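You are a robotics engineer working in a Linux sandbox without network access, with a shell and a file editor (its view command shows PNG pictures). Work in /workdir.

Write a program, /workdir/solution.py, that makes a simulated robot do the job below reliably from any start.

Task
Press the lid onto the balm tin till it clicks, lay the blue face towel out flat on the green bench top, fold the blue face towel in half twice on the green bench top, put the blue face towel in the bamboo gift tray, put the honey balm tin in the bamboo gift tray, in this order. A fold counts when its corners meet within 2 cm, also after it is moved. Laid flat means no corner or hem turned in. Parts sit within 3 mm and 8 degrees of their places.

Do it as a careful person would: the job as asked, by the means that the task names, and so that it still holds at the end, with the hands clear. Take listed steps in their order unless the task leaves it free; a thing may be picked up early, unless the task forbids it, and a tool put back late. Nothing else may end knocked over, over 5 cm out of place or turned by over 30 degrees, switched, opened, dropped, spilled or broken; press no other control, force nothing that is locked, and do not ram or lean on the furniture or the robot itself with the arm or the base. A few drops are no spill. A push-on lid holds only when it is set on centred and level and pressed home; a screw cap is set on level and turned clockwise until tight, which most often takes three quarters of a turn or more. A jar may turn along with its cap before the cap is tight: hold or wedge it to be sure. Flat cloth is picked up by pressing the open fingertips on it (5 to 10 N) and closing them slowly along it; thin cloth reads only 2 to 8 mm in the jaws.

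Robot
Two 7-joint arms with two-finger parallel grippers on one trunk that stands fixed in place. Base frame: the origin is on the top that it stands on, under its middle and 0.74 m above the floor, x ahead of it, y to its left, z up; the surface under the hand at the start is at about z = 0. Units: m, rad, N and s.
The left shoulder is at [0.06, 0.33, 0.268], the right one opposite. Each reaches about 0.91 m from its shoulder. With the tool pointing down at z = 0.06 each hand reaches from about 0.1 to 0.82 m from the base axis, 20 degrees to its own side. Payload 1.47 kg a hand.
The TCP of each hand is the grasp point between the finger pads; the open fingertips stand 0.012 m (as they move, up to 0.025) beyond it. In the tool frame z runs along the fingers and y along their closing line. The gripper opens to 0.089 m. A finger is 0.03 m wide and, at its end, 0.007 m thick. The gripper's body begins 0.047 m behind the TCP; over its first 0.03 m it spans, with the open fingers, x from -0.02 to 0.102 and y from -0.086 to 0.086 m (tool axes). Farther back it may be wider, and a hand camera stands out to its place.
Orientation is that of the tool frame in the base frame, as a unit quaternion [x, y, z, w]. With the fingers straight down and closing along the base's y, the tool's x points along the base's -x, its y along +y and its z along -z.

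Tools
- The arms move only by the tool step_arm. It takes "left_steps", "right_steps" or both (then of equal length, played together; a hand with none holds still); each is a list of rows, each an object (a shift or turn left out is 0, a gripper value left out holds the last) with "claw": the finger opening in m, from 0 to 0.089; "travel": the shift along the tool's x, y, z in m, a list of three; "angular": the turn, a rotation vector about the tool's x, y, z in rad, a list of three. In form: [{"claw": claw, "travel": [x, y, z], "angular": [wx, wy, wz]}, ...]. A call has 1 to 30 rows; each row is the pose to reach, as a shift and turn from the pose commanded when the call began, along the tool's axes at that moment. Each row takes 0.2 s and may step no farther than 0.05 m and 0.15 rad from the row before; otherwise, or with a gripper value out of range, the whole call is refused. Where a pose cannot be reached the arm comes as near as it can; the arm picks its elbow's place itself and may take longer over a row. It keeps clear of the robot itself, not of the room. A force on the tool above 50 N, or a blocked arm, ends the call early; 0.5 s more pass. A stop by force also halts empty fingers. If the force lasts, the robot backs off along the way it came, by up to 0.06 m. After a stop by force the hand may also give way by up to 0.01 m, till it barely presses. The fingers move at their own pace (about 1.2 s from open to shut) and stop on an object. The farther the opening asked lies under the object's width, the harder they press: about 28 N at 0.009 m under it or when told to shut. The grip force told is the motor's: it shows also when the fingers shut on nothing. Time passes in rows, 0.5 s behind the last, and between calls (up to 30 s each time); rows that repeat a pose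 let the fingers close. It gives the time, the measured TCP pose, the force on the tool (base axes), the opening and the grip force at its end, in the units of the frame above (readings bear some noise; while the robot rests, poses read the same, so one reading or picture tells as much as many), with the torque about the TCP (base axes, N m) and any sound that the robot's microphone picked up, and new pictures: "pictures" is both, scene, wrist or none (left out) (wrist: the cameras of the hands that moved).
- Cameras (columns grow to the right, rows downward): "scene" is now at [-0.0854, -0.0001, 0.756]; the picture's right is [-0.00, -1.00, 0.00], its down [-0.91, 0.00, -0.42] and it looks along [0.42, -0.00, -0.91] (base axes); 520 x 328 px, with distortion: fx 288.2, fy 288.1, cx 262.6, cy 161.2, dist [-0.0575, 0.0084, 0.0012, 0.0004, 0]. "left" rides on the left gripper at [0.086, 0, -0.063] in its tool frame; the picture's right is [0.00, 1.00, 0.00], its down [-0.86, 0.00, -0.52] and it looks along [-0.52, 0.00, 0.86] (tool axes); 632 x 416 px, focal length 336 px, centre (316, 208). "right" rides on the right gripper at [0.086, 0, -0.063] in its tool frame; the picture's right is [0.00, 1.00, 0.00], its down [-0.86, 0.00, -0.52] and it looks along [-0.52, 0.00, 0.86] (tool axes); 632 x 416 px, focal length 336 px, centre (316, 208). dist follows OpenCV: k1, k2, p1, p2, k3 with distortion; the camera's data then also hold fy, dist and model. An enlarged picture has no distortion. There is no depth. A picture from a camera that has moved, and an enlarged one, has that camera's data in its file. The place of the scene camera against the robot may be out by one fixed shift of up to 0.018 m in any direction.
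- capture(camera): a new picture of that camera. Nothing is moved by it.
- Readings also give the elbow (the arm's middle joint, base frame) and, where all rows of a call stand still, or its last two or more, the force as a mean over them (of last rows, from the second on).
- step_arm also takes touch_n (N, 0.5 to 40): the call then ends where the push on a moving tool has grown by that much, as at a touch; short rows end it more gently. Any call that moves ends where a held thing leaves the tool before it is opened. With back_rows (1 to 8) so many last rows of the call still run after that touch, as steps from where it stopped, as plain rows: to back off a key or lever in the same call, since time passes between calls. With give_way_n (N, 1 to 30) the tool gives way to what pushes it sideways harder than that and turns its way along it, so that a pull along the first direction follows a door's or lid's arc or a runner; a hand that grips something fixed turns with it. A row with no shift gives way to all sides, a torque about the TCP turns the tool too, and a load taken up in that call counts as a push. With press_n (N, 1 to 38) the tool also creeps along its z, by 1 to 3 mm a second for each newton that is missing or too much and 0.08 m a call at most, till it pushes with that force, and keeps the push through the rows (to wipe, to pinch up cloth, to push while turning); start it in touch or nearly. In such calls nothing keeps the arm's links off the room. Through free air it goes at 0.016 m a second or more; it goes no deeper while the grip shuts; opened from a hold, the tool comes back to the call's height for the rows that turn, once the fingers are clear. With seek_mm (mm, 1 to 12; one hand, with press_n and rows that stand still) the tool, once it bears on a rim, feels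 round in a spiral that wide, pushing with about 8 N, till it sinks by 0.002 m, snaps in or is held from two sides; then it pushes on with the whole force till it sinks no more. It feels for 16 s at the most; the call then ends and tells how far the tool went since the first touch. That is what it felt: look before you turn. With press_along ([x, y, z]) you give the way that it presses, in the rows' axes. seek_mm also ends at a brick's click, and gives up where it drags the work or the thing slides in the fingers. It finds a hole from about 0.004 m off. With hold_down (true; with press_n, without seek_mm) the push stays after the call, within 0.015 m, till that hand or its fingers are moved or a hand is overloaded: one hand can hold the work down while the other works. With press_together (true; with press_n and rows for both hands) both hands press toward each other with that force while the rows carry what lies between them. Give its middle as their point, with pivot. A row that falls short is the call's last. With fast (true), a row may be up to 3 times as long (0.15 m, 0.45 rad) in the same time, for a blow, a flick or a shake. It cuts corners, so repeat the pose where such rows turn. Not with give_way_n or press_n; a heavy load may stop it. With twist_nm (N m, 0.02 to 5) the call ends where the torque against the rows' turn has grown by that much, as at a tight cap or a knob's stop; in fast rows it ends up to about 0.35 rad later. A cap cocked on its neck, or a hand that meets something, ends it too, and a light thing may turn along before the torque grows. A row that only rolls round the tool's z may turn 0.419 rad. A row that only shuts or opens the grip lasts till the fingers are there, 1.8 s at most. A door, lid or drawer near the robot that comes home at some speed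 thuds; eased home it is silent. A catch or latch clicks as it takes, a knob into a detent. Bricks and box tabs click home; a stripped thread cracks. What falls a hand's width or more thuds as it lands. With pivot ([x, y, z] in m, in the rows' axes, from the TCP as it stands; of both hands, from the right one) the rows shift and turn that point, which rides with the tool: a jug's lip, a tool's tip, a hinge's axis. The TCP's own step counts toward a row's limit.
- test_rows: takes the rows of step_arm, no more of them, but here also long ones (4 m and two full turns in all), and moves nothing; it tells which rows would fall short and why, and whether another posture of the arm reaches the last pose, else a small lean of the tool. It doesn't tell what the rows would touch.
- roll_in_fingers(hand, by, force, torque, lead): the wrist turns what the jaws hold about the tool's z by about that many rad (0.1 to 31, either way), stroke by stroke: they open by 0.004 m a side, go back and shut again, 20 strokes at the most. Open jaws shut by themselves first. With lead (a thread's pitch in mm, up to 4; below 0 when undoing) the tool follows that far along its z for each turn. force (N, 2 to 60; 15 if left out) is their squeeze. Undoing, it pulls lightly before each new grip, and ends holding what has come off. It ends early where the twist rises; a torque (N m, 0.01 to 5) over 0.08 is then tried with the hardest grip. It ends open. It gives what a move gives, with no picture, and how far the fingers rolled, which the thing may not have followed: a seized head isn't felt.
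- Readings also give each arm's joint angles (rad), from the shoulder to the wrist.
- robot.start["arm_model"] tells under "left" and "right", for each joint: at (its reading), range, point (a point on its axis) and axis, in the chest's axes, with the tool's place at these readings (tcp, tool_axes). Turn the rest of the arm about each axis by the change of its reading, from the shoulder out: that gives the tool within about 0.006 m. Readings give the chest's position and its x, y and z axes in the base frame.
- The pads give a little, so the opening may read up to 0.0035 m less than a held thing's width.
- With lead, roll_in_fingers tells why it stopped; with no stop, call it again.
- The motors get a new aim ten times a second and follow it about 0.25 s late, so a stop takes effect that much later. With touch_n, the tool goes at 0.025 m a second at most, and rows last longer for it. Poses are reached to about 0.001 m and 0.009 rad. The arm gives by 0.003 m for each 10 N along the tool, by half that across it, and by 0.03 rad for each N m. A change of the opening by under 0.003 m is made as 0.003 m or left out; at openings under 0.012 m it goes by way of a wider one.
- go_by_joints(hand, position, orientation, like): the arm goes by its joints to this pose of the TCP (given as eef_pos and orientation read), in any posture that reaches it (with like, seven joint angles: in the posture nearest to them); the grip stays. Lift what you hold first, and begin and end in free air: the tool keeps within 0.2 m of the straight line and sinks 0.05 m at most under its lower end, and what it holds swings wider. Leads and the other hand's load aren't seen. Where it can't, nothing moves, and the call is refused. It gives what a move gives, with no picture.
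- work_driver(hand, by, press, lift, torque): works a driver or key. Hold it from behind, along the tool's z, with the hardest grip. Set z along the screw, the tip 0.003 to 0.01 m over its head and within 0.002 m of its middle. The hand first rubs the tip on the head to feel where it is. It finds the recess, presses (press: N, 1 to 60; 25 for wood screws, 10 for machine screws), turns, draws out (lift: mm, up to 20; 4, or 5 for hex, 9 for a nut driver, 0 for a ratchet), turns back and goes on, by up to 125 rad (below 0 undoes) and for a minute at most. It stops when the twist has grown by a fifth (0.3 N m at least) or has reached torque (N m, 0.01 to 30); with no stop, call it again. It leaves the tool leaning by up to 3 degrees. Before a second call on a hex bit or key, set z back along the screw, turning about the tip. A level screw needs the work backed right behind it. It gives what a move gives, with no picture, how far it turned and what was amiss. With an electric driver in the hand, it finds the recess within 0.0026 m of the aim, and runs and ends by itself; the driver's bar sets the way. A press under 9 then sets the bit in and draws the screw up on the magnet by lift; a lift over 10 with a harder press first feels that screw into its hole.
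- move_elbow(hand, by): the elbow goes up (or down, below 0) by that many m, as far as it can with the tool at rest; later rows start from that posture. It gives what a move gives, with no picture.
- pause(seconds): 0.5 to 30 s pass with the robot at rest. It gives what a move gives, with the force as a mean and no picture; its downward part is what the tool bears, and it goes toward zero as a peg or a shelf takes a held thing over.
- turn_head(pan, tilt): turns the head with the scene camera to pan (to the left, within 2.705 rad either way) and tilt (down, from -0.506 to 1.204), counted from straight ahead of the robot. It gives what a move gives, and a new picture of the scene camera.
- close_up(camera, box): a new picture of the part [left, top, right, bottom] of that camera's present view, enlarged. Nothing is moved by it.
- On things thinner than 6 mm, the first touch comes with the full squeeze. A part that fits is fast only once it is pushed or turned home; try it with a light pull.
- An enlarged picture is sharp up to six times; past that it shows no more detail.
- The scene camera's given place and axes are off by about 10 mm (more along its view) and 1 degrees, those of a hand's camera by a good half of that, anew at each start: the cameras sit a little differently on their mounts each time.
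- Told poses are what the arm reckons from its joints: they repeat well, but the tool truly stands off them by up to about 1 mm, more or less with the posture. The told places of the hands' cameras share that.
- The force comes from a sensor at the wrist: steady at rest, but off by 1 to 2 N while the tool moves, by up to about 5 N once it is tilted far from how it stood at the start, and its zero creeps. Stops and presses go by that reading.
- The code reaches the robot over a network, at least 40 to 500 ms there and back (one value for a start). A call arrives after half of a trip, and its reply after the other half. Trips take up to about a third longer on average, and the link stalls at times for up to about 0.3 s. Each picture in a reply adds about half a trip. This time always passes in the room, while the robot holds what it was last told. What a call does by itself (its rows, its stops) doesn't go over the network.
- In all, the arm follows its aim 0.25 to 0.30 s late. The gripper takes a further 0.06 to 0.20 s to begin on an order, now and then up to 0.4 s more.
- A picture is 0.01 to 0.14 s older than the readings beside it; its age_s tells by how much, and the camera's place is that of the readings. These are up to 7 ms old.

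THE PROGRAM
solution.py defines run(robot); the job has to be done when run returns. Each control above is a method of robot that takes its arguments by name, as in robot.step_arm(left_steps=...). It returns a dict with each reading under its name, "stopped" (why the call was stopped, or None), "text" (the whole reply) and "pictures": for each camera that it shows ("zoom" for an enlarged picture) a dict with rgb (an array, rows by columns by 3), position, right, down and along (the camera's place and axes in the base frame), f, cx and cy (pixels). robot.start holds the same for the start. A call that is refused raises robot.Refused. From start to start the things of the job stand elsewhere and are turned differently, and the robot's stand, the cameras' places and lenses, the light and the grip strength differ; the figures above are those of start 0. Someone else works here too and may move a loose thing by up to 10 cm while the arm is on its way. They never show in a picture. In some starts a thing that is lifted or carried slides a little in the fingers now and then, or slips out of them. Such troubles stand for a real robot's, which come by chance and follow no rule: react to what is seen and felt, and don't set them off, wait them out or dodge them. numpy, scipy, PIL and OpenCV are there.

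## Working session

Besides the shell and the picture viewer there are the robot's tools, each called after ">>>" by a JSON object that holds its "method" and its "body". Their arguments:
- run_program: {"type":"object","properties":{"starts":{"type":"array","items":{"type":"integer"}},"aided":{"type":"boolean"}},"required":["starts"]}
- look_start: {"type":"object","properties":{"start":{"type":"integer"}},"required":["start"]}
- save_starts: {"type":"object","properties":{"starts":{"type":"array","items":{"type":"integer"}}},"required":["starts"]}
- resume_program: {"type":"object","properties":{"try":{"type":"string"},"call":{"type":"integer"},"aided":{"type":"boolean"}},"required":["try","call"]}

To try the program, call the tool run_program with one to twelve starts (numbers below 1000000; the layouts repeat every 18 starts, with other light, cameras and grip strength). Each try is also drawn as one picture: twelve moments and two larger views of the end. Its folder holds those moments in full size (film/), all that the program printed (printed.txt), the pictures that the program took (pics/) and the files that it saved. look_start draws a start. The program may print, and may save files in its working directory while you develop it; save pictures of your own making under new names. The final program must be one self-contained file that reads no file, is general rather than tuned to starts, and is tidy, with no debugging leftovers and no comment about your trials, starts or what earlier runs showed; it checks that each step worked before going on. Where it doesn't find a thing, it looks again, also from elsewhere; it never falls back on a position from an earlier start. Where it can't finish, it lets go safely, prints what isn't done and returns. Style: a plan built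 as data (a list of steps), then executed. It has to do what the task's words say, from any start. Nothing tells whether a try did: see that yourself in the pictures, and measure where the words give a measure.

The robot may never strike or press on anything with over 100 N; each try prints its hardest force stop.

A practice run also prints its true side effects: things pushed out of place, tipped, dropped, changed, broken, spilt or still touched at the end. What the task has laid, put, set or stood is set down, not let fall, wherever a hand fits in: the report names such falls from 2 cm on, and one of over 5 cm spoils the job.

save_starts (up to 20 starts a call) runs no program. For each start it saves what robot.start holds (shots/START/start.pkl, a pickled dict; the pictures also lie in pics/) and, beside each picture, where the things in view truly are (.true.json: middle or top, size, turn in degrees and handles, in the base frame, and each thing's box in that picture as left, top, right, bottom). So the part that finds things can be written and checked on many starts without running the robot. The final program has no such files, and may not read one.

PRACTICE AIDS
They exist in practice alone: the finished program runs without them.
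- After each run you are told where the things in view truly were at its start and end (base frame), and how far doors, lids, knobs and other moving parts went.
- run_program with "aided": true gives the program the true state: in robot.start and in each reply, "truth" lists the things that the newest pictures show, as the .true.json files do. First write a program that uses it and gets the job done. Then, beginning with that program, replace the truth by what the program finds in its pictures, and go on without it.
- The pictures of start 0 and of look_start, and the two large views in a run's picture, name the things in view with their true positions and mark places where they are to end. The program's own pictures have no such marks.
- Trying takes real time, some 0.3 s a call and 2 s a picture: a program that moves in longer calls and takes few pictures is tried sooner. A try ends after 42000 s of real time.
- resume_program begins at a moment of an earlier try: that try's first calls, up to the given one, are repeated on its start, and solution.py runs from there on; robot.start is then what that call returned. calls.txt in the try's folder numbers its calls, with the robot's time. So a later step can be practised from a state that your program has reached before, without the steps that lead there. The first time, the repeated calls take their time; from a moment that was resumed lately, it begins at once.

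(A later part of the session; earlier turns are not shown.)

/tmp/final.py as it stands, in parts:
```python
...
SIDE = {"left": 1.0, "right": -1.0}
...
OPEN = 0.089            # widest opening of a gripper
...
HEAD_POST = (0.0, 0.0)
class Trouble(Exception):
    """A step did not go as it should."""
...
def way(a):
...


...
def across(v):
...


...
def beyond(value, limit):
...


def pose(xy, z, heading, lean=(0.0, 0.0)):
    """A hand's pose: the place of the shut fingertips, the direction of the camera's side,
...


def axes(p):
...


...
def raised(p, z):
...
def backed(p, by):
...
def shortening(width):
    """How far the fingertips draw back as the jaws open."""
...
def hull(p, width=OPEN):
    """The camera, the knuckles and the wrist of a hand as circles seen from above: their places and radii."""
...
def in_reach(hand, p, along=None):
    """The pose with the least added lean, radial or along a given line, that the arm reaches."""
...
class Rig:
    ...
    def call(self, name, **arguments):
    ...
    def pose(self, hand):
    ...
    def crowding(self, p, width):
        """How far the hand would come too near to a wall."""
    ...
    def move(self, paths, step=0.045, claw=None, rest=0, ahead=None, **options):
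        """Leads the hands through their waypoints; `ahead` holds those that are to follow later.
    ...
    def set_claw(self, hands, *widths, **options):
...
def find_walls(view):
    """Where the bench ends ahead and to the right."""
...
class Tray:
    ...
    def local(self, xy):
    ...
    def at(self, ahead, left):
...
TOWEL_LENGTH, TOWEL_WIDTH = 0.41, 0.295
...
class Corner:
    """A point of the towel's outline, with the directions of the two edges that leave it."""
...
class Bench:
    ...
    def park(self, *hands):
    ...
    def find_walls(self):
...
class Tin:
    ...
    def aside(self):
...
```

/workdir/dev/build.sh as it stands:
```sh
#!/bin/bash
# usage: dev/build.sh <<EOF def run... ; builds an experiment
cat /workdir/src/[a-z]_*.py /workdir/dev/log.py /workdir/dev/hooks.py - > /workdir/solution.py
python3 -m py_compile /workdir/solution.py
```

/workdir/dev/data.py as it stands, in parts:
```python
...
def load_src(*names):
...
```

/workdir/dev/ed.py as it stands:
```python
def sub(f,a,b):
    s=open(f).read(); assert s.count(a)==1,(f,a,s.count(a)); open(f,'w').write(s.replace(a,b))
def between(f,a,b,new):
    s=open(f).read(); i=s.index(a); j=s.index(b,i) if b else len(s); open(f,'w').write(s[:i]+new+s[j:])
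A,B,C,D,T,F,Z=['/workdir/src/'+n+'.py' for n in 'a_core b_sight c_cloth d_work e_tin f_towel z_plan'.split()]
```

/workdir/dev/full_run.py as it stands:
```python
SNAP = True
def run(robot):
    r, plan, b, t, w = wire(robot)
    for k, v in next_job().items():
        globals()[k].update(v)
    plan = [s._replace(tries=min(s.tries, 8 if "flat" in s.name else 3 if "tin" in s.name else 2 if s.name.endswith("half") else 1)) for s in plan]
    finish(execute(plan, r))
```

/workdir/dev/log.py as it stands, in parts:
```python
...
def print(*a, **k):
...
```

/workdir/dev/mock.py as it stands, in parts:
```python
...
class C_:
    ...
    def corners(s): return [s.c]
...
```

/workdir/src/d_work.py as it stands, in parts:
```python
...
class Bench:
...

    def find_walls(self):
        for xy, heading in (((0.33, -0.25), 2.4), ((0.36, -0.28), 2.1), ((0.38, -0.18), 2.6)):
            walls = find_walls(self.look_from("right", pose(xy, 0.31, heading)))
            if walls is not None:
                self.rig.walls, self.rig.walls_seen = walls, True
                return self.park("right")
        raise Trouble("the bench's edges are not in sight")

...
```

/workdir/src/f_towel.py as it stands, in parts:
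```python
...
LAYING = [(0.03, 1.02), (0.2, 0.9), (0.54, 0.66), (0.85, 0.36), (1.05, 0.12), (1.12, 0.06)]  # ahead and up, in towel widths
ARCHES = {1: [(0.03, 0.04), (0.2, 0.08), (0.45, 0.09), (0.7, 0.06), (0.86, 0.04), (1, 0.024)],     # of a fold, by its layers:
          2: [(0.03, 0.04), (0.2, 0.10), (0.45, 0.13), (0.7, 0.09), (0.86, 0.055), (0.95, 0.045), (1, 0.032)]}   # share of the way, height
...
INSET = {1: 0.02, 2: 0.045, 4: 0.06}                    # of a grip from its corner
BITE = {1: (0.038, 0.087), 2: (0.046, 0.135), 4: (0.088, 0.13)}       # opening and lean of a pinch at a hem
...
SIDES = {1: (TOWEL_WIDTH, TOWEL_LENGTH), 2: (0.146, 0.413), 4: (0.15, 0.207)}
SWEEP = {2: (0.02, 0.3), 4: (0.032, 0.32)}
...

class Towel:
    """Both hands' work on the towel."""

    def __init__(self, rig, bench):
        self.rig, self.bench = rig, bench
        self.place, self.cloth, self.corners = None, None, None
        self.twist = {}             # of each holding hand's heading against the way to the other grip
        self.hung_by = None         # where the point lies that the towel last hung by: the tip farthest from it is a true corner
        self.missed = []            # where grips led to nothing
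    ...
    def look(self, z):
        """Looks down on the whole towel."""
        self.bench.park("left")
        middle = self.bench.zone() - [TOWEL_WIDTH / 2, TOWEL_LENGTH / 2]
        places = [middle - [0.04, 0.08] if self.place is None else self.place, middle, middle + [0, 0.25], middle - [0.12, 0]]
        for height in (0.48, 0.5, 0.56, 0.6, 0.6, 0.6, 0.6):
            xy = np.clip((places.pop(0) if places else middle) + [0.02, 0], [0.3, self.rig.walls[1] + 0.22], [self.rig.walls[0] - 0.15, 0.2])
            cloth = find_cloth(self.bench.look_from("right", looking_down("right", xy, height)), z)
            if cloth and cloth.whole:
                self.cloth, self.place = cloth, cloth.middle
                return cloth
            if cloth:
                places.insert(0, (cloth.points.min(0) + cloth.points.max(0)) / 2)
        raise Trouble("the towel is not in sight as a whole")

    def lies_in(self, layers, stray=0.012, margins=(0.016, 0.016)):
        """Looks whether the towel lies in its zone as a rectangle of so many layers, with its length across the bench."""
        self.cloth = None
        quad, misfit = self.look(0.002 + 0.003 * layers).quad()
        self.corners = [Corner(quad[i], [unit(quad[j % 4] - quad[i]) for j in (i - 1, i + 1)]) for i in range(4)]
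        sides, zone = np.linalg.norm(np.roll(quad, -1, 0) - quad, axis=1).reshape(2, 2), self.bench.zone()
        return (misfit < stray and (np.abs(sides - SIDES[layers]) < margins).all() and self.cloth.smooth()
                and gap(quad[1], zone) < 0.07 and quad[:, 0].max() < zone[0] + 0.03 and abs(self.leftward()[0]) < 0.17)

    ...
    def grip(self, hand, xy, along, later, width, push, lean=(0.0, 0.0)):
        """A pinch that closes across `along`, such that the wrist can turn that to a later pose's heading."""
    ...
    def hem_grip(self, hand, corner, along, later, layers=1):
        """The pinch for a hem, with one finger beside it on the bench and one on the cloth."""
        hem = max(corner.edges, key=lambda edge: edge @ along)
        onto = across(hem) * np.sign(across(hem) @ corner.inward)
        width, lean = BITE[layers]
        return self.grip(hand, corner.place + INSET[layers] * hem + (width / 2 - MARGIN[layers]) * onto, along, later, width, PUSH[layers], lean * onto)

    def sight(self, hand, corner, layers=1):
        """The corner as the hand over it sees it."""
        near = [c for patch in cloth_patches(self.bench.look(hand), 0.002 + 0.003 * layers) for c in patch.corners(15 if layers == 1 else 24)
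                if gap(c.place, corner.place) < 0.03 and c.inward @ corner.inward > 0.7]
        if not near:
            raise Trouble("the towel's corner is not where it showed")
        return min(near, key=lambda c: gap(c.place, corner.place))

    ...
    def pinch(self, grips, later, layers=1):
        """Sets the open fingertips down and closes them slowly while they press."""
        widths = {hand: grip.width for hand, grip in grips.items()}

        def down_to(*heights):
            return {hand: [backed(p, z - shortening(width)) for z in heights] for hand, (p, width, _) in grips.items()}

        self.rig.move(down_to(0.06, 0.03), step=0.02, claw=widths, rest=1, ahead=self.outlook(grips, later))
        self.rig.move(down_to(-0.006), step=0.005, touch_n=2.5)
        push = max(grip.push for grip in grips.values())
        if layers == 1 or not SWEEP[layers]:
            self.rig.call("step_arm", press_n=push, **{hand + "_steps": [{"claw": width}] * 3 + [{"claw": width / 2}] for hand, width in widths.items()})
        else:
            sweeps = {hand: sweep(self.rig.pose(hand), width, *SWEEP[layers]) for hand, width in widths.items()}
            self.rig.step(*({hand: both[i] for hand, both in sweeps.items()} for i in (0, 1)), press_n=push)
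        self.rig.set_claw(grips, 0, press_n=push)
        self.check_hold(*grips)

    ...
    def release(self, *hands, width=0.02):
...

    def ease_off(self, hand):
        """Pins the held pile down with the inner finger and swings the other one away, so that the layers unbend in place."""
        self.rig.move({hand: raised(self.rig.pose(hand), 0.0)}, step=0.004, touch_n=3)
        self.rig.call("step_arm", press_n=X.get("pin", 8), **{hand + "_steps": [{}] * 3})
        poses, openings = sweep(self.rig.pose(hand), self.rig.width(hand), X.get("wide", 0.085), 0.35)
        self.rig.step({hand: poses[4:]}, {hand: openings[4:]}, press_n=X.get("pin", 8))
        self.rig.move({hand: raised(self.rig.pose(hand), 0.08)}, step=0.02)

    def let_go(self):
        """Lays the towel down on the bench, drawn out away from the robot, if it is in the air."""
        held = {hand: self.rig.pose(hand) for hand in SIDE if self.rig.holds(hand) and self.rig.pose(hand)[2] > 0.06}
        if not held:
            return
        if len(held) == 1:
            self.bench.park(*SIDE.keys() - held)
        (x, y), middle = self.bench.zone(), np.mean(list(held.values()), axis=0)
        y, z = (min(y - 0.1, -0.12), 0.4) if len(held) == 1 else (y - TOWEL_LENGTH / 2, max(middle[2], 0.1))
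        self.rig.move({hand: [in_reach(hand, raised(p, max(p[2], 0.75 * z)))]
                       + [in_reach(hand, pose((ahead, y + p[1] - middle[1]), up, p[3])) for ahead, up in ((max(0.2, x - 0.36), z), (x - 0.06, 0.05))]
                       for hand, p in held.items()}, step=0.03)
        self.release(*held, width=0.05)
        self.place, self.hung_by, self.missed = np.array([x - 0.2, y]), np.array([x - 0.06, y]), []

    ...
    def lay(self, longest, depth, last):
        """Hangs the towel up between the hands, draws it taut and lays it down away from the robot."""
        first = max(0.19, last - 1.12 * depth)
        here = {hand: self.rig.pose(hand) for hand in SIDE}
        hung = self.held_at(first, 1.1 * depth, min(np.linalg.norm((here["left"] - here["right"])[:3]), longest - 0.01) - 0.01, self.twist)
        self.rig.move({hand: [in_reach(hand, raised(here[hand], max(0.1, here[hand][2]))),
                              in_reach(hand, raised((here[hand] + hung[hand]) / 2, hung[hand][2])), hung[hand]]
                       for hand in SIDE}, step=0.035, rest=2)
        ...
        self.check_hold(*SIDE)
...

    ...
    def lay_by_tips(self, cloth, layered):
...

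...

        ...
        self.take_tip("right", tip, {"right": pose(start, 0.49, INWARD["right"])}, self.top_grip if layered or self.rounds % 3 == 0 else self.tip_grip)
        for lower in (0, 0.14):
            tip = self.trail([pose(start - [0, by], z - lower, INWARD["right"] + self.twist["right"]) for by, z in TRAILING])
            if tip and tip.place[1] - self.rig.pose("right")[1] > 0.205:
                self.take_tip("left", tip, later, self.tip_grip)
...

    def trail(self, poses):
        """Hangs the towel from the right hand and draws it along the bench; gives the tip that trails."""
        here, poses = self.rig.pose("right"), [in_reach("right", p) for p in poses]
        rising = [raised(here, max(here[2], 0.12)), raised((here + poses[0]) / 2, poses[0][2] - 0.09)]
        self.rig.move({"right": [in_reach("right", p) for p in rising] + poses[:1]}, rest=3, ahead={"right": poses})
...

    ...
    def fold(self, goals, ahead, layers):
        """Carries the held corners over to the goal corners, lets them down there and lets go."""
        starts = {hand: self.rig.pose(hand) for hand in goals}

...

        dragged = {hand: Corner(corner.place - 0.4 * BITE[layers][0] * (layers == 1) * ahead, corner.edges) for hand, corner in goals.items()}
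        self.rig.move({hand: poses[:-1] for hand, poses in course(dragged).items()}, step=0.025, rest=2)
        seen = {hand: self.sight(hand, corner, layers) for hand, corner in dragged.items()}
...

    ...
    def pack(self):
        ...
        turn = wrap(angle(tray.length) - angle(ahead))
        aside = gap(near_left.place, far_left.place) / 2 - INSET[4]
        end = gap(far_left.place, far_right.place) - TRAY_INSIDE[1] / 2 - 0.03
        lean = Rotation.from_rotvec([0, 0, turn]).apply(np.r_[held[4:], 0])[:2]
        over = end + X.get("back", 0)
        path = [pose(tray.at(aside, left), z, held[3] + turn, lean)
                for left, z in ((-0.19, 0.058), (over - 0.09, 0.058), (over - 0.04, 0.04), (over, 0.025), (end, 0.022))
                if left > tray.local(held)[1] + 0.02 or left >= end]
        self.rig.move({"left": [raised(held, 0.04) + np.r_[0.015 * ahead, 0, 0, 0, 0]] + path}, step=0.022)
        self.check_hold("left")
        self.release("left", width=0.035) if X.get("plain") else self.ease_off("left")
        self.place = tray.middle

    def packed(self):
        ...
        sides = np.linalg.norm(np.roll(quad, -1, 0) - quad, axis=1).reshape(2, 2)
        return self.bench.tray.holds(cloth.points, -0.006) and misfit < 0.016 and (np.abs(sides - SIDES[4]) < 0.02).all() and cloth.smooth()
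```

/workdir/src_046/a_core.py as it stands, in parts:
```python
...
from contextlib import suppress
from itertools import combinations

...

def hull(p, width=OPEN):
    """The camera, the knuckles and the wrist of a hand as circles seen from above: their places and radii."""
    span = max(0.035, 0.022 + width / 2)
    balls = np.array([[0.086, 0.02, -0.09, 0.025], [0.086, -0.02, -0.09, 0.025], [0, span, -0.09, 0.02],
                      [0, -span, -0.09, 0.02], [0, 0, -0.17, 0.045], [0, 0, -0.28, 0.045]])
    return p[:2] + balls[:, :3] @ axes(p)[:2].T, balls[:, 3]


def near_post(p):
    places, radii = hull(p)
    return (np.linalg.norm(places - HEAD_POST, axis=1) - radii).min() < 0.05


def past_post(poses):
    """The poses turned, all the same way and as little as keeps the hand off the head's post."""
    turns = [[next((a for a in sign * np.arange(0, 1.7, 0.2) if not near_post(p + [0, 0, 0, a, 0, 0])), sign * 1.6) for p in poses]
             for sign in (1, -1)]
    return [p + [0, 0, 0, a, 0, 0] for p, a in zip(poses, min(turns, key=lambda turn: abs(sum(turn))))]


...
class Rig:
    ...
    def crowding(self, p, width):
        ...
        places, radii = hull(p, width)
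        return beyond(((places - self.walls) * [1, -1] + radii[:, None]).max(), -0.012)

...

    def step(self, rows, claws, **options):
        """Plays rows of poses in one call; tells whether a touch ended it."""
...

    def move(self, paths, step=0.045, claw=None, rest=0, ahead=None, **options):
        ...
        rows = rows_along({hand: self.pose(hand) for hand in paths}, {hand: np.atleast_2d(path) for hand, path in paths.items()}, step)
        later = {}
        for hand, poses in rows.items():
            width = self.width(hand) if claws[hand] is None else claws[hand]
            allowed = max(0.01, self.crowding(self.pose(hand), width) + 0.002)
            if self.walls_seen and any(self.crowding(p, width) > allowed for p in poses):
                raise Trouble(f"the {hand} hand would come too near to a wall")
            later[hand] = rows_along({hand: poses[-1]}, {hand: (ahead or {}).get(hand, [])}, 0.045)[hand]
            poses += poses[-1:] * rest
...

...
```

```bash
cd /workdir && grep "walls" runs/048_start116/log.txt; python3 - <<'EOF'
import json,numpy as np
np.set_printoptions(precision=3,suppress=True,linewidth=200)
R=[json.loads(l) for l in open('runs/048_start116/rows.jsonl')]
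S={s['n']:s for s in map(json.loads,open('runs/048_start116/state.jsonl'))}
for r in R:
    if 78<=r['n']<=86 or 101<=r['n']<=106 or 151<=r['n']<=154:
        for h,v in r['rows'].items():
            st=S[r['n']]['state']
            print(r['n'],h,len(v),np.array(v[0]),'->',np.array(v[-1]),'at',st[h+'_eef_pos'],'F',st[h+'_wrist_force'],'elb',st[h+'_elbow'],(S[r['n']]['stopped'] or '')[:20])
r=[r for r in R if r['n']==82][0]; print(np.array(r['rows']['left'])); print(r['q0'],r['q1'])
EOF
ls runs/048_start116/film
```

```text
   walls [ 0.597 -0.691] tray [0.376 0.222] [0.217 0.341] -1.84893798828125 zone [ 0.497 -0.109]
80 left 21 [ 0.359  0.46   0.251  0.401  0.    -0.002] -> [ 0.246 -0.149  0.218  0.     0.35  -0.   ] at [0.2386, -0.1492, 0.2411] F [-0.1, 0.1, -0.8] elb [-0.1141, 0.1799, 0.458] 
82 right 14 [ 0.297 -0.499  0.243 -1.574  0.004  0.001] -> [ 0.297 -0.129  0.35  -1.571  0.     0.   ] at [0.3015, -0.151, 0.3616] F [0.6, -2.9, -0.9] elb [-0.076, -0.3069, 0.5321] stopped in row 13 (l
83 left 20 [ 0.26  -0.134  0.229  0.135  0.396 -0.086] -> [0.36 0.46 0.25 0.4  0.   0.  ] at [0.3712, 0.456, 0.2949] F [0.2, -0.3, -0.6] elb [-0.017, 0.2739, 0.55] 
84 right 30 [ 0.301 -0.152  0.332 -1.612 -0.021 -0.048] -> [ 0.301 -0.152  0.189 -1.612 -0.021 -0.048] at [0.3011, -0.1511, 0.2131] F [-0.2, 0.2, 0.0] elb [-0.08, -0.3061, 0.5302] 
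85 right 30 [ 0.301 -0.152  0.183 -1.612 -0.021 -0.048] -> [ 0.301 -0.152  0.04  -1.612 -0.021 -0.048] at [0.3007, -0.1499, 0.0806] F [0.3, 0.2, 1.6] elb [-0.0011, -0.2931, 0.557] stopped in row 29 (r
101 left 21 [ 0.371  0.457  0.27   0.378 -0.009  0.037] -> [ 0.246 -0.149  0.218  0.     0.35  -0.   ] at [0.2384, -0.1493, 0.2406] F [0.1, 0.0, -0.8] elb [-0.1071, 0.186, 0.4691] 
103 right 14 [ 0.295 -0.499  0.246 -1.574 -0.003 -0.006] -> [ 0.297 -0.129  0.35  -1.571  0.     0.   ] at [0.2999, -0.145, 0.3639] F [5.8, -38.8, -17.3] elb [-0.051, -0.3611, 0.5421] 
104 left 20 [ 0.258 -0.138  0.229  0.11   0.392 -0.085] -> [0.36 0.46 0.25 0.4  0.   0.  ] at [0.4036, 0.4281, 0.3313] F [-0.7, 0.3, -0.2] elb [0.0019, 0.2769, 0.5549] 
105 right 30 [ 0.297 -0.13   0.346 -1.574  0.     0.003] -> [ 0.297 -0.13   0.203 -1.574  0.     0.003] at [0.2981, -0.13, 0.2276] F [-0.2, 0.4, -0.2] elb [-0.053, -0.362, 0.5411] 
106 right 30 [ 0.297 -0.13   0.198 -1.574  0.     0.003] -> [ 0.297 -0.13   0.054 -1.574  0.     0.003] at [0.2974, -0.1291, 0.079] F [-0.3, 0.1, 0.8] elb [0.025, -0.3231, 0.5639] 
151 left 21 [ 0.36   0.46   0.25   0.399  0.003 -0.004] -> [ 0.246 -0.149  0.218  0.     0.35  -0.   ] at [0.2369, -0.1487, 0.2407] F [0.3, 0.3, -0.7] elb [-0.1131, 0.183, 0.46] 
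153 right 14 [ 0.296 -0.499  0.246 -1.578 -0.004  0.001] -> [ 0.297 -0.129  0.35  -1.571  0.     0.   ] at [0.3005, -0.1571, 0.3581] F [0.5, -5.1, -1.5] elb [-0.0859, -0.289, 0.524] stopped in row 13 (l
154 left 20 [ 0.258 -0.134  0.229  0.121  0.401 -0.081] -> [0.36 0.46 0.25 0.4  0.   0.  ] at [0.3691, 0.4568, 0.2914] F [0.4, 0.1, 0.4] elb [-0.017, 0.2749, 0.5499] 
00_0s.png
01_51s.png
02_105s.png
03_166s.png
04_252s.png
05_381s.png
06_482s.png
07_574s.png
08_626s.png
09_679s.png
10_764s.png
11_824s.pngTraceback (most recent call last):
  File "<stdin>", line 10, in <module>
KeyError: 'left'
```

View /workdir/runs/048_start116/film.png

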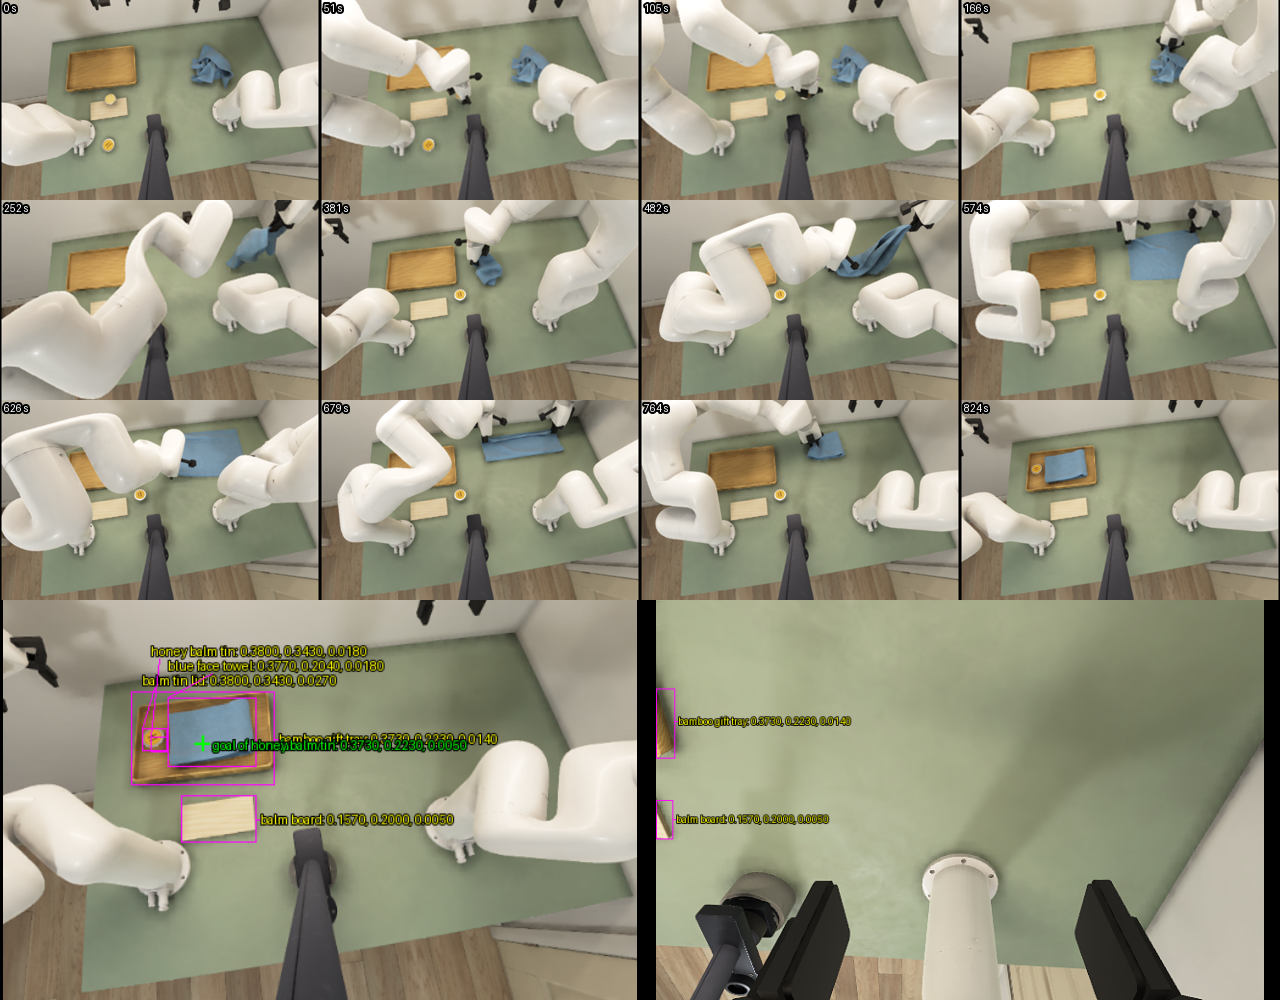

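```bash
cd /workdir && W=480 python3 dev/tile.py v/a.png 4 $(python3 dev/at.py runs/048_start116 66 68 73 81 92 97 102 115 120 128 141 146) 
```

```text
(no output)
```

View /workdir/v/a.png

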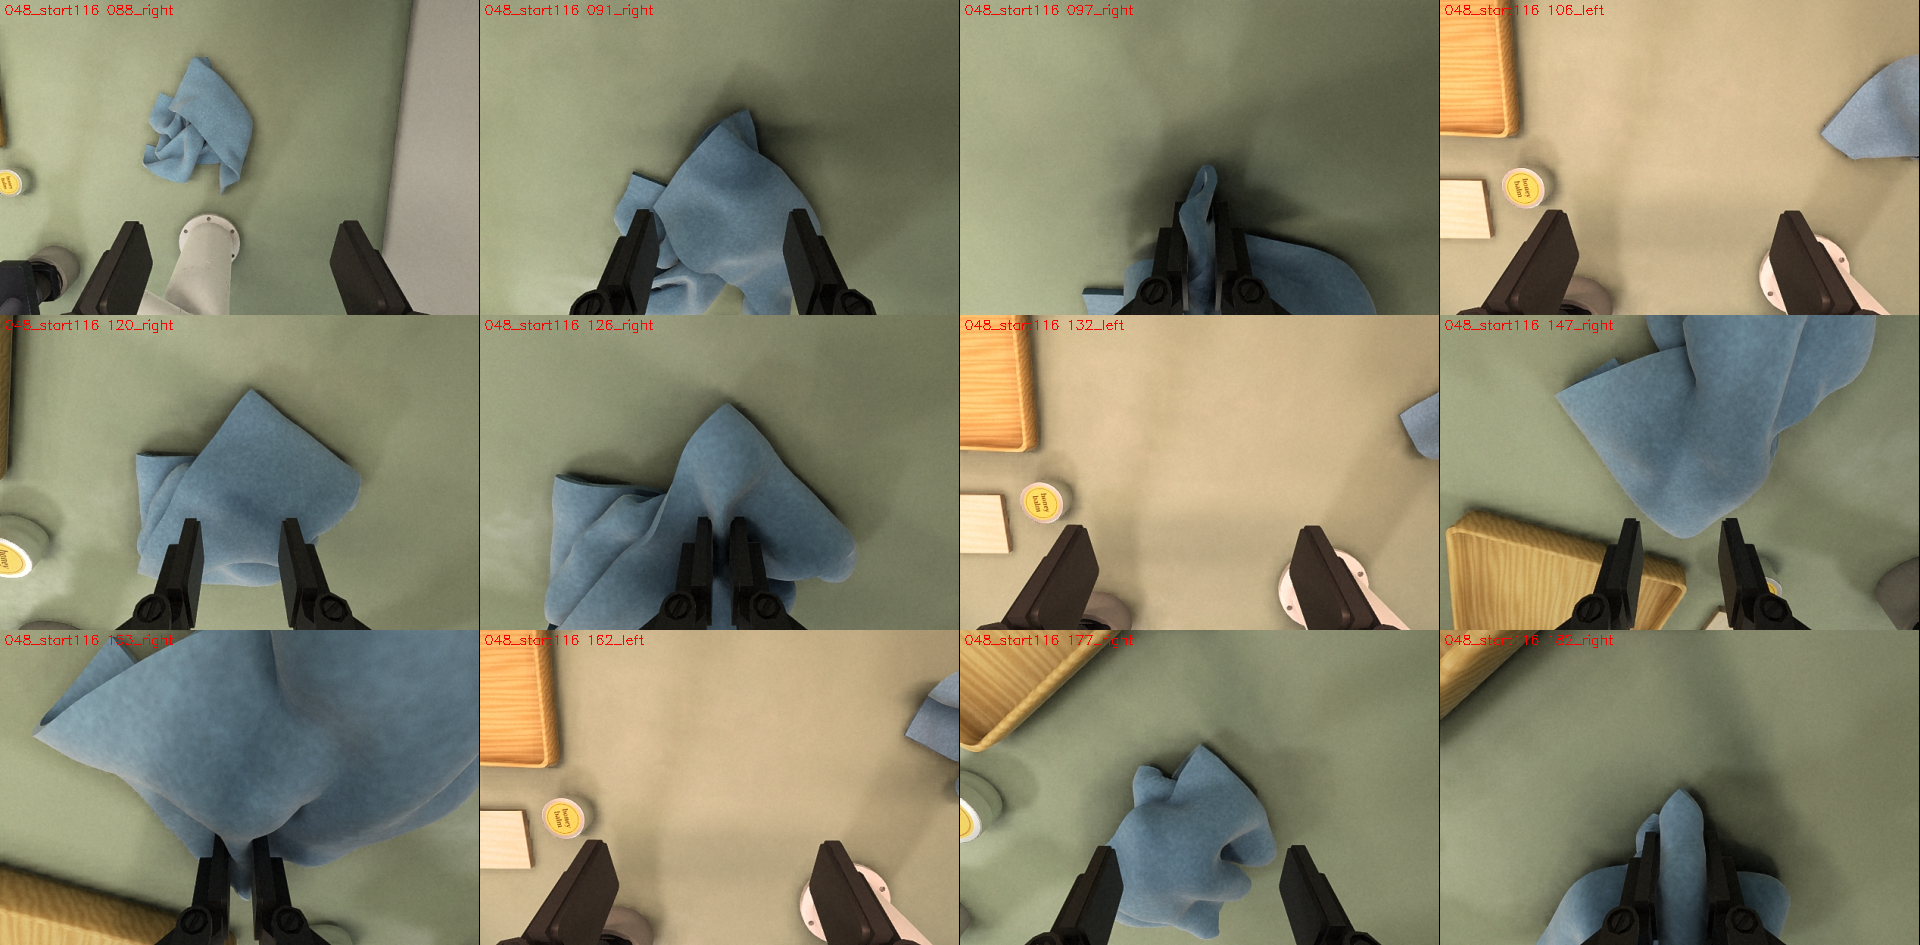

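```bash
cd /workdir && python3 - <<'EOF'
exec(open('dev/ed.py').read())
between(A,"def hull(p, width=OPEN):","def past_post",'''def hull(p, width=OPEN):
    """The camera, the knuckles and the wrist of a hand as balls: their places and radii."""
    span = max(0.035, 0.022 + width / 2)
    balls = np.array([[0.086, 0.02, -0.09, 0.025], [0.086, -0.02, -0.09, 0.025], [0, span, -0.09, 0.02], [0, -span, -0.09, 0.02],
                      [0, 0, -0.17, 0.045], [0, 0, -0.225, 0.045], [0, 0, -0.28, 0.045]])
    return p[:3] + balls[:, :3] @ axes(p).T, balls[:, 3]


def room_between(p, q):
    (places, radii), (others, _) = hull(p), hull(q)
    return (np.linalg.norm(places[:, None] - others, axis=-1) - radii[:, None] - radii).min()


def near_post(p):
    places, radii = hull(p)
    return (np.linalg.norm(places[:, :2] - HEAD_POST, axis=1) - radii).min() < 0.05


''')
sub(A,"return beyond(((places - self.walls) * [1, -1]","return beyond(((places[:, :2] - self.walls) * [1, -1]")
sub(A,'''        later = {}
        for hand, poses in rows.items():
            width = self.width(hand) if claws[hand] is None else claws[hand]
            allowed = max(0.01, self.crowding(self.pose(hand), width) + 0.002)
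            if self.walls_seen and any(self.crowding(p, width) > allowed for p in poses):
                raise Trouble(f"the {hand} hand would come too near to a wall")
            later[hand]''','''        self.check_way(rows, claws)
        later = {}
        for hand, poses in rows.items():
            later[hand]''')
sub(A,'''    def step(self, rows, claws, **options):''','''    def check_way(self, rows, claws):
        """Refuses rows that lead a hand too near to a wall or to the other hand."""
        for hand, poses in rows.items():
            width = self.width(hand) if claws[hand] is None else claws[hand]
            allowed = max(0.01, self.crowding(self.pose(hand), width) + 0.002)
            if self.walls_seen and any(self.crowding(p, width) > allowed for p in poses):
                raise Trouble(f"the {hand} hand would come too near to a wall")
        least = min(0.015, room_between(*map(self.pose, SIDE)) - 0.002)
        if any(room_between(*pair) < least for pair in zip(*(rows.get(hand, repeat(self.pose(hand))) for hand in SIDE))):
            raise Trouble("the hands would come too near to each other")

    def step(self, rows, claws, **options):''')
sub(A,"from itertools import combinations","from itertools import combinations, repeat")
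sub(F,"for lower in (0, 0.14):","for lower, least in ((0, 0.205), (0.14, 0.27)):")
sub(F,'''self.rig.pose("right")[1] > 0.205:''','''self.rig.pose("right")[1] > least:''')
sub(F,'''        here, poses = self.rig.pose("right"), [in_reach("right", p) for p in poses]
''','''        self.bench.park("left")
        here, poses = self.rig.pose("right"), [in_reach("right", p) for p in poses]
''')
EOF
cat > dev/t_apart.py <<'EOF'
import sys; sys.path.insert(0,'dev')
from data import *
ns=load_src()
class R:
    pass
for run in sys.argv[1:]:
    S={s['n']:s for s in map(json.loads,open(run+'/state.jsonl'))}
    rig=ns['Rig'].__new__(ns['Rig']); out=[]
    for r in map(json.loads,open(run+'/rows.jsonl')):
        if r['n'] not in S: continue
        rig.state=S[r['n']]['state']; n=len(next(iter(r['rows'].values())))
        both=[np.array(r['rows'][h]) if h in r['rows'] else [rig.pose(h)]*n for h in ('left','right')]
        out.append((round(1000*min(ns['room_between'](*p) for p in zip(*both))),r['n'],''.join(h[0] for h in r['rows'])))
    print(run[5:],sorted(out)[:5])
EOF
python3 dev/t_apart.py runs/048_* runs/045_*
```

```text
048_start110 [(54, 89, 'lr'), (80, 83, 'l'), (82, 81, 'l'), (84, 84, 'l'), (111, 106, 'lr')]
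048_start111 [(35, 86, 'lr'), (58, 80, 'l'), (61, 78, 'l'), (64, 81, 'l'), (83, 166, 'lr')]
048_start112 [(60, 87, 'lr'), (89, 81, 'l'), (91, 79, 'l'), (93, 82, 'l'), (95, 89, 'lr')]
048_start113 [(49, 90, 'lr'), (75, 84, 'l'), (76, 82, 'l'), (80, 85, 'l'), (94, 124, 'lr')]
048_start114 [(17, 9, 'r'), (30, 7, 'r'), (64, 102, 'lr'), (68, 12, 'r'), (73, 13, 'l')]
048_start116 [(-7, 129, 'r'), (-6, 82, 'r'), (-5, 103, 'r'), (-5, 104, 'l'), (-4, 130, 'l')]
048_start117 [(56, 90, 'lr'), (84, 84, 'l'), (87, 82, 'l'), (88, 85, 'l'), (96, 107, 'lr')]
048_start118 [(48, 91, 'lr'), (74, 83, 'l'), (75, 85, 'l'), (80, 86, 'l'), (104, 125, 'lr')]
048_start120 [(44, 83, 'lr'), (69, 77, 'l'), (72, 75, 'l'), (75, 78, 'l'), (82, 85, 'lr')]
048_start122 [(43, 85, 'lr'), (68, 77, 'l'), (69, 79, 'l'), (75, 80, 'l'), (91, 103, 'lr')]
048_start123 [(39, 96, 'lr'), (64, 88, 'l'), (64, 90, 'l'), (69, 91, 'l'), (93, 114, 'lr')]
048_start125 [(44, 98, 'lr'), (68, 92, 'l'), (70, 90, 'l'), (73, 93, 'l'), (83, 123, 'lr')]
045_start100 [(-16, 85, 'lr'), (-14, 89, 'lr'), (-9, 92, 'lr'), (-2, 86, 'lr'), (3, 93, 'l')]
045_start101 [(12, 86, 'lr'), (20, 87, 'lr'), (90, 78, 'l'), (90, 80, 'l'), (95, 81, 'l')]
045_start103 [(5, 102, 'lr'), (11, 103, 'lr'), (80, 94, 'l'), (81, 96, 'l'), (85, 97, 'l')]
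045_start105 [(-7, 93, 'lr'), (0, 94, 'lr'), (69, 87, 'l'), (70, 85, 'l'), (73, 88, 'l')]
045_start106 [(-1, 88, 'lr'), (7, 89, 'lr'), (74, 82, 'l'), (77, 80, 'l'), (79, 83, 'l')]
045_start107 [(-5, 96, 'lr'), (1, 97, 'lr'), (70, 90, 'l'), (74, 88, 'l'), (75, 91, 'l')]
045_start90 [(-16, 107, 'lr'), (-13, 105, 'lr'), (-11, 110, 'lr'), (-2, 111, 'l'), (0, 106, 'lr')]
045_start91 [(20, 84, 'lr'), (27, 85, 'lr'), (95, 76, 'l'), (98, 78, 'l'), (103, 79, 'l')]
045_start93 [(165, 76, 'l'), (165, 78, 'l'), (247, 74, 'r'), (247, 75, 'r'), (252, 9, 'l')]
045_start95 [(8, 86, 'lr'), (15, 87, 'lr'), (87, 78, 'l'), (87, 80, 'l'), (91, 81, 'l')]
045_start96 [(12, 111, 'lr'), (21, 112, 'lr'), (80, 77, 'l'), (81, 65, 'l'), (82, 45, 'l')]
045_start98 [(10, 273, 'lr'), (17, 274, 'lr'), (89, 266, 'l'), (90, 267, 'l'), (91, 264, 'l')]
```

```bash
cd /workdir && python3 - <<'EOF'
exec(open('dev/ed.py').read())
sub(F,"((0, 0.205), (0.14, 0.27))","((0, 0.22), (0.14, 0.28))")
sub(F,'''                              in_reach(hand, raised((here[hand] + hung[hand]) / 2, hung[hand][2])), hung[hand]]''',
      '''                              in_reach(hand, hung[hand] + (here[hand] - hung[hand]) * [0.5, 0.15, 0, 0.5, 0.5, 0.5]), hung[hand]]''')
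sub(D,'''    def find_walls(self):
''','''    def find_walls(self):
        self.park("left")
''')
# pack without the experiments
between(F,"    def ease_off(self, hand):","    def let_go(self):",'''    def ease_off(self, hand):
        """Pins the held pile down with the inner finger and swings the other one away, so that the layers unbend in place."""
        self.rig.move({hand: raised(self.rig.pose(hand), 0.0)}, step=0.004, touch_n=3)
        self.rig.call("step_arm", press_n=8, **{hand + "_steps": [{}] * 3})
        poses, openings = sweep(self.rig.pose(hand), self.rig.width(hand), 0.085)
        self.rig.step({hand: poses[1:]}, {hand: openings[1:]}, press_n=8)
        self.rig.move({hand: raised(self.rig.pose(hand), 0.08)}, step=0.02)

''')
between(F,"        over = end + X.get(","        self.rig.move({\"left\": [raised(held, 0.04)",'''        path = [pose(tray.at(aside, left), z, held[3] + turn, lean)
                for left, z in ((-0.19, 0.06), (end - 0.09, 0.06), (end - 0.04, 0.04), (end, 0.025))
                if left > tray.local(held)[1] + 0.02 or left == end]
''')
sub(F,'''        self.release("left", width=0.035) if X.get("plain") else self.ease_off("left")
''','''        self.ease_off("left")
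''')
between(F,"ARCHES = {1:","class Towel:",'''STEEPEST = 0.32                                        # lean of a hand that shuts on a pile

# How the towel is pinched at a hem when it lies in so many layers: its sides, the grip's distance from the corner,
# the opening, the lean and the push, and the opening down to which the inner finger keeps its place.
Pile = namedtuple("Pile", "sides inset width lean push swept")
PILES = {1: Pile((TOWEL_WIDTH, TOWEL_LENGTH), 0.02, 0.038, 0.087, 7, None),
         2: Pile((0.146, 0.413), 0.045, 0.046, 0.135, 7, 0.02),
         4: Pile((0.15, 0.209), 0.06, 0.088, 0.13, 10, 0.032)}

# How it is folded from there: the hands' course (share of the way, height) and their lean at its end, how far the pinch
# drags the towel, and how far short of their goal and aside of it the fingers let go. The outer layer of the second fold
# comes out short by the crease's girth, and the top layer gains when the pile is drawn: `short` and `aside` allow for both.
Fold = namedtuple("Fold", "course roll drag short aside")
FOLDS = {1: Fold([(0.03, 0.04), (0.2, 0.08), (0.45, 0.09), (0.7, 0.06), (0.86, 0.04), (1, 0.024)],
                 0.15, 0.015, 0.031, {"left": -0.003, "right": 0.0035}),
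         2: Fold([(0.03, 0.04), (0.2, 0.10), (0.45, 0.13), (0.7, 0.09), (0.86, 0.055), (0.95, 0.045), (1, 0.032)],
                 0.45, 0.0, 0.045, {"right": 0.002})}

Grip = namedtuple("Grip", "pose width push")


def sweep(start, width, last):
    """The poses and openings of a leaning hand that shuts or opens at the end of a pile. The finger on the pile stays
    where it is, so that the layers don't slide on each other; the other one sweeps along the bench."""
    line = across(way(start[3]))
    onto, lean = line * np.sign(line @ start[4:]), abs(line @ start[4:])

    def inner_tip(p, opening):
        return backed(p, shortening(opening))[:3] + opening / 2 * axes(p)[:, 1] * np.sign(axes(p)[:2, 1] @ onto)

    openings = np.linspace(width, last, round(abs(width - last) / 0.005) + 1)
    poses = [start + np.r_[0, 0, 0, 0, (min(STEEPEST, lean * (width + 0.007) / (opening + 0.007)) - lean) * onto] for opening in openings]
    return [p + np.r_[inner_tip(start, width) - inner_tip(p, opening), 0, 0, 0] for p, opening in zip(poses, openings)], list(openings)


''')
sub(F,"(np.abs(sides - SIDES[layers]) < margins)","(np.abs(sides - PILES[layers].sides) < margins)")
sub(F,"(np.abs(sides - SIDES[4]) < 0.02)","(np.abs(sides - PILES[4].sides) < 0.02)")
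between(F,"        width, lean = BITE[layers]","    def sight(self, hand, corner",'''        pile = PILES[layers]
        xy = corner.place + pile.inset * hem + (pile.width / 2 - (0.007 if layers == 1 else 0.008)) * onto
        return self.grip(hand, xy, along, later, pile.width, pile.push, pile.lean * onto)

''')
between(F,"        if layers == 1 or not SWEEP[layers]:","        self.rig.set_claw(grips, 0, press_n=push)",'''        if layers == 1:
            self.rig.call("step_arm", press_n=push,
                          **{hand + "_steps": [{"claw": width}] * 3 + [{"claw": width / 2}] for hand, width in widths.items()})
        else:
            (hand, width), = widths.items()
            poses, openings = sweep(self.rig.pose(hand), width, PILES[layers].swept)
            self.rig.step({hand: poses[:1] * 3 + poses}, {hand: [width] * 3 + openings}, press_n=push)
''')
between(F,"        starts = {hand: self.rig.pose(hand) for hand in goals}","        self.rig.move({hand: poses[:-1]",'''        starts, fold = {hand: self.rig.pose(hand) for hand in goals}, FOLDS[layers]

        def course(corners):
            ways = {}
            for hand, corner in corners.items():
                start, hem = starts[hand], min(corner.edges, key=lambda edge: abs(edge @ ahead))
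                end = corner.place + (PILES[layers].inset + fold.aside[hand]) * hem - fold.short * ahead
                roll = -(fold.roll + start[4:] @ ahead) * ahead
                ways[hand] = [in_reach(hand, pose(start[:2] + share * (end - start[:2]), z, start[3], start[4:] + min(1, share / 0.7) * roll),
                                       across(ahead) if layers == 1 else ahead) for share, z in fold.course]
            return ways

        dragged = {hand: Corner(corner.place - fold.drag * ahead, corner.edges) for hand, corner in goals.items()}
''')
sub(F,"/ 2 - INSET[4]","/ 2 - PILES[4].inset")
EOF
grep -n "X\.get\|SIDES\|BITE\|INSET\|SWEEP\|PUSH\|MARGIN\|LANDING\|CREEP\|ARCHES\|ROLL" src/*.py dev/mock.py dev/hooks.py; sed -n 1,200p dev/mock.py | cut -c1-200 | head -90
```

```text
"""Kinematic stand-in: plays the towel's moves with made-up corners and reports the arms' room."""
import sys; sys.path.insert(0,'/workdir/dev')
from data import *
import time
ns=load_src(); exec(open('/workdir/dev/log.py').read().split('import builtins')[0],ns)
globals().update({k:v for k,v in ns.items() if not k.startswith('__')})
np.set_printoptions(precision=2,suppress=True,linewidth=200)
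class Fake:
    class Refused(Exception): pass
    def __init__(s,walls,q):
        s.arms={h:Arm(_MODEL,h) for h in SIDE}; s.walls=walls; s.q=q; s.w=dict.fromkeys(SIDE,0.089); s.log=[]; s.gbj=0; s.calls=0; s.tag=''
        s.start=dict(s.reply(),**_MODEL); s.minroom=1; s.notes=[]; s.held_gbj=0
    def reply(s,stopped=None):
        o={'stopped':stopped}
        for h in SIDE:
            p,t,_,_=s.arms[h].chain(s.q[h]); o.update({h+'_eef_pos':p,h+'_orientation':Rotation.from_matrix(t).as_quat(),h+'_joint angles':s.q[h],h+'_width':s.w[h],h+'_gripper_force':10})
        return o
    def reach(s,h,goal,frame,q):
        a=s.arms[h]
        for _ in range(30):
            p,t,J=a.jacobian(q); e=np.r_[goal-p,cv2.Rodrigues(frame@t.T)[0].ravel()]
            if np.abs(e).max()<1e-4: break
            free=np.ones(7)
            for _ in range(3):
                Jf=J*free; st=Jf.T@np.linalg.solve(Jf@Jf.T+1e-5*np.eye(6),e); st*=min(1,0.1/np.abs(st).max())
                bad=(q+st>a.range[:,1])|(q+st<a.range[:,0])
                if not bad.any(): break
                free[bad]=0
            q=np.clip(q+st,*a.range.T)
        return q,np.abs(e).max()
    def note(s,h,e):
        r=s.arms[h].strain(s.q[h],Surroundings(s.walls,np.ones(3)))[0]
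        s.post=min(getattr(s,'post',1),gap(s.arms[h].chain(s.q[h])[2][3],(0,0)))
        o='left' if h=='right' else 'right'; P,Q=s.arms[h].chain(s.q[h])[2],s.arms[o].chain(s.q[o])[2]; s.other=min(getattr(s,'other',1),np.linalg.norm(P[4]-Q[3]),np.linalg.norm(P[3]-Q[4]),np.linalg.n
        if r<s.minroom and s.tag!='survey': s.minroom=r; s.where=s.tag
        if e>0.004: s.notes.append('%s short %s %.3f %s'%(s.tag,h,e,s.q[h]))
    def step_arm(s,touch_n=None,press_n=None,**k):
        s.calls+=1
        for h in SIDE:
            p,t,_,_=s.arms[h].chain(s.q[h])
            for row in k.get(h+'_steps',[]):
                if 'claw' in row: s.w[h]=max(0.005,row['claw'])
                s.q[h],e=s.reach(h,p+t@row.get('travel',np.zeros(3)),t@Rotation.from_rotvec(row.get('angular',np.zeros(3))).as_matrix(),s.q[h]); s.note(h,e)
        return s.reply()
    def go_by_joints(s,hand,position,orientation,like):
        s.gbj+=1; s.held_gbj+=s.w[hand]<0.01
        s.q[hand],e=s.reach(hand,np.array(position),Rotation.from_quat(orientation).as_matrix(),np.array(like)); s.note(hand,e); return s.reply()
class T_:
    def __init__(s,y): s.right_edge=y
def corner(xy,a,opening=np.pi/2): return Corner(np.array(xy),[way(a-opening/2),way(a+opening/2)])
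def rect(far_left,depth,length,turn):
    u,v=way(turn+np.pi),way(turn-np.pi/2); q=[far_left+depth*u,far_left,far_left+length*v,far_left+depth*u+length*v]
    return [Corner(q[i],[unit(q[j%4]-q[i]) for j in (i-1,i+1)]) for i in range(4)]
class C_:
    spread=0.3
    def __init__(s,c): s.c=c; s.middle=np.zeros(2)
    def corners(s): return [s.c]
def trial(walls,edge,seed):
    rng=np.random.default_rng(seed)
    starts=sorted(glob.glob('/workdir/runs/042*/state.jsonl')); st=json.loads(open(starts[seed%len(starts)]).readline())['state']
    f=Fake(np.array(walls),{h:np.array(st[h+'_joint angles']) for h in SIDE}); rig=Rig(f); b=Bench(rig); b.tray=T_(edge); w=Towel(rig,b)
    b.look=lambda h:None; w.sight=lambda h,c,l=1:c
    def do(tag,fn):
        f.tag=tag
        try: fn()
        except Trouble as t:
            f.notes.append('%s: %s'%(tag,t))
            for a in (w.let_go,rig.set_free):
                try: a()
                except Trouble as t: f.notes.append('rescue: %s'%t)
    def look(xy):
        b.park('left'); b.look_from('right',looking_down('right',np.clip(xy,[0.3,walls[1]+0.22],[walls[0]-0.15,0.2]),0.48))
    do('survey',lambda:b.look_from('right',pose((0.33,-0.25),0.31,2.4))); rig.walls,rig.walls_seen=np.array(walls),True
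    do('park',b.park); z=b.zone(); mid=z-[0.15,0.2]
    for k in range(2):
        do('look',lambda:look(mid+rng.uniform(-0.05,0.05,2)))
        tip=corner(rng.uniform((0.18,max(walls[1]+0.16,z[1]-0.5)),(0.28,z[1]-0.25)),rng.uniform(0,1.2),1.0) if k==0 else corner(rng.uniform((0.25,z[1]-0.45),(z[0],z[1])),0,1.4)
        if k: tip=corner(tip.place,angle(mid-tip.place)+rng.uniform(-0.5,0.5),1.4)
        ns['find_cloth']=lambda *a:C_(corner(z-[0.2,0.03],-np.pi/2+rng.uniform(-0.6,0.6),1.0))
        do('tips%d %s'%(k,tip.place),lambda:w.lay_by_tips(C_(tip),False))
    for k in range(2):
        do('look',lambda:look(mid))
        if k==0: l,r=(z-[0.27,0.1],z-[0.06,0.46]) if seed%2 else (z-[0.05,0.0],z-[0.25,0.35])
        else: l,r=z,z-[0,0.41]
        a=angle(l-r); s=1 if k else rng.choice([-1,1])
        cs={'left':corner(l,a+np.pi-s*np.pi/4),'right':corner(r,a+s*np.pi/4)}
        def hem(): w.take_hem(cs,w.held_at(0.2,0.3,0.37,{})); w.lay(TOWEL_LENGTH-0.02,TOWEL_WIDTH,z[0]-0.02)
        do('hem%d'%k,hem)
    fl=z+rng.uniform(-0.012,0.012,2); turn=rng.uniform(-0.04,0.04)
    do('look',lambda:look(mid)); w.corners=rect(fl,0.295,0.41,turn); do('fold1',w.fold_once)
```

```bash
cd /workdir && time python3 dev/mock.py 0 6 2>&1 | tail -14 | cut -c1-220; dev/build.sh < dev/full_run.py && yes 'dict()' | head -12 > dev/queue.txt
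```

```text
(0.693, -0.49) min room 0.027 post 0.064 other 0.211 mean room,post,calls,gbj,held,cpu [ 0.05  0.09  0.27 97.   25.67  6.17  6.63]
(0.643, -0.49) min room 0.039 post 0.066 other 0.252 mean room,post,calls,gbj,held,cpu [ 0.06  0.09  0.31 93.83 19.17  5.33  6.13]
(0.643, -0.54) min room 0.030 post 0.080 other 0.278 mean room,post,calls,gbj,held,cpu [ 0.04  0.12  0.35 91.17 14.83  2.17  5.36]
(0.693, -0.59) min room 0.042 post 0.117 other 0.295 mean room,post,calls,gbj,held,cpu [ 0.05  0.13  0.33 90.17 12.17  1.17  3.88]
(0.593, -0.69) min room 0.049 post 0.093 other 0.212 mean room,post,calls,gbj,held,cpu [ 0.06  0.11  0.24 94.5  20.    5.    5.33]
(0.693, -0.79) min room 0.065 post 0.104 other 0.024 mean room,post,calls,gbj,held,cpu [ 0.07  0.11  0.22 94.17 29.17 12.83  5.14]
real	3m15.310s
user	3m15.310s
sys	0m0.050s
```

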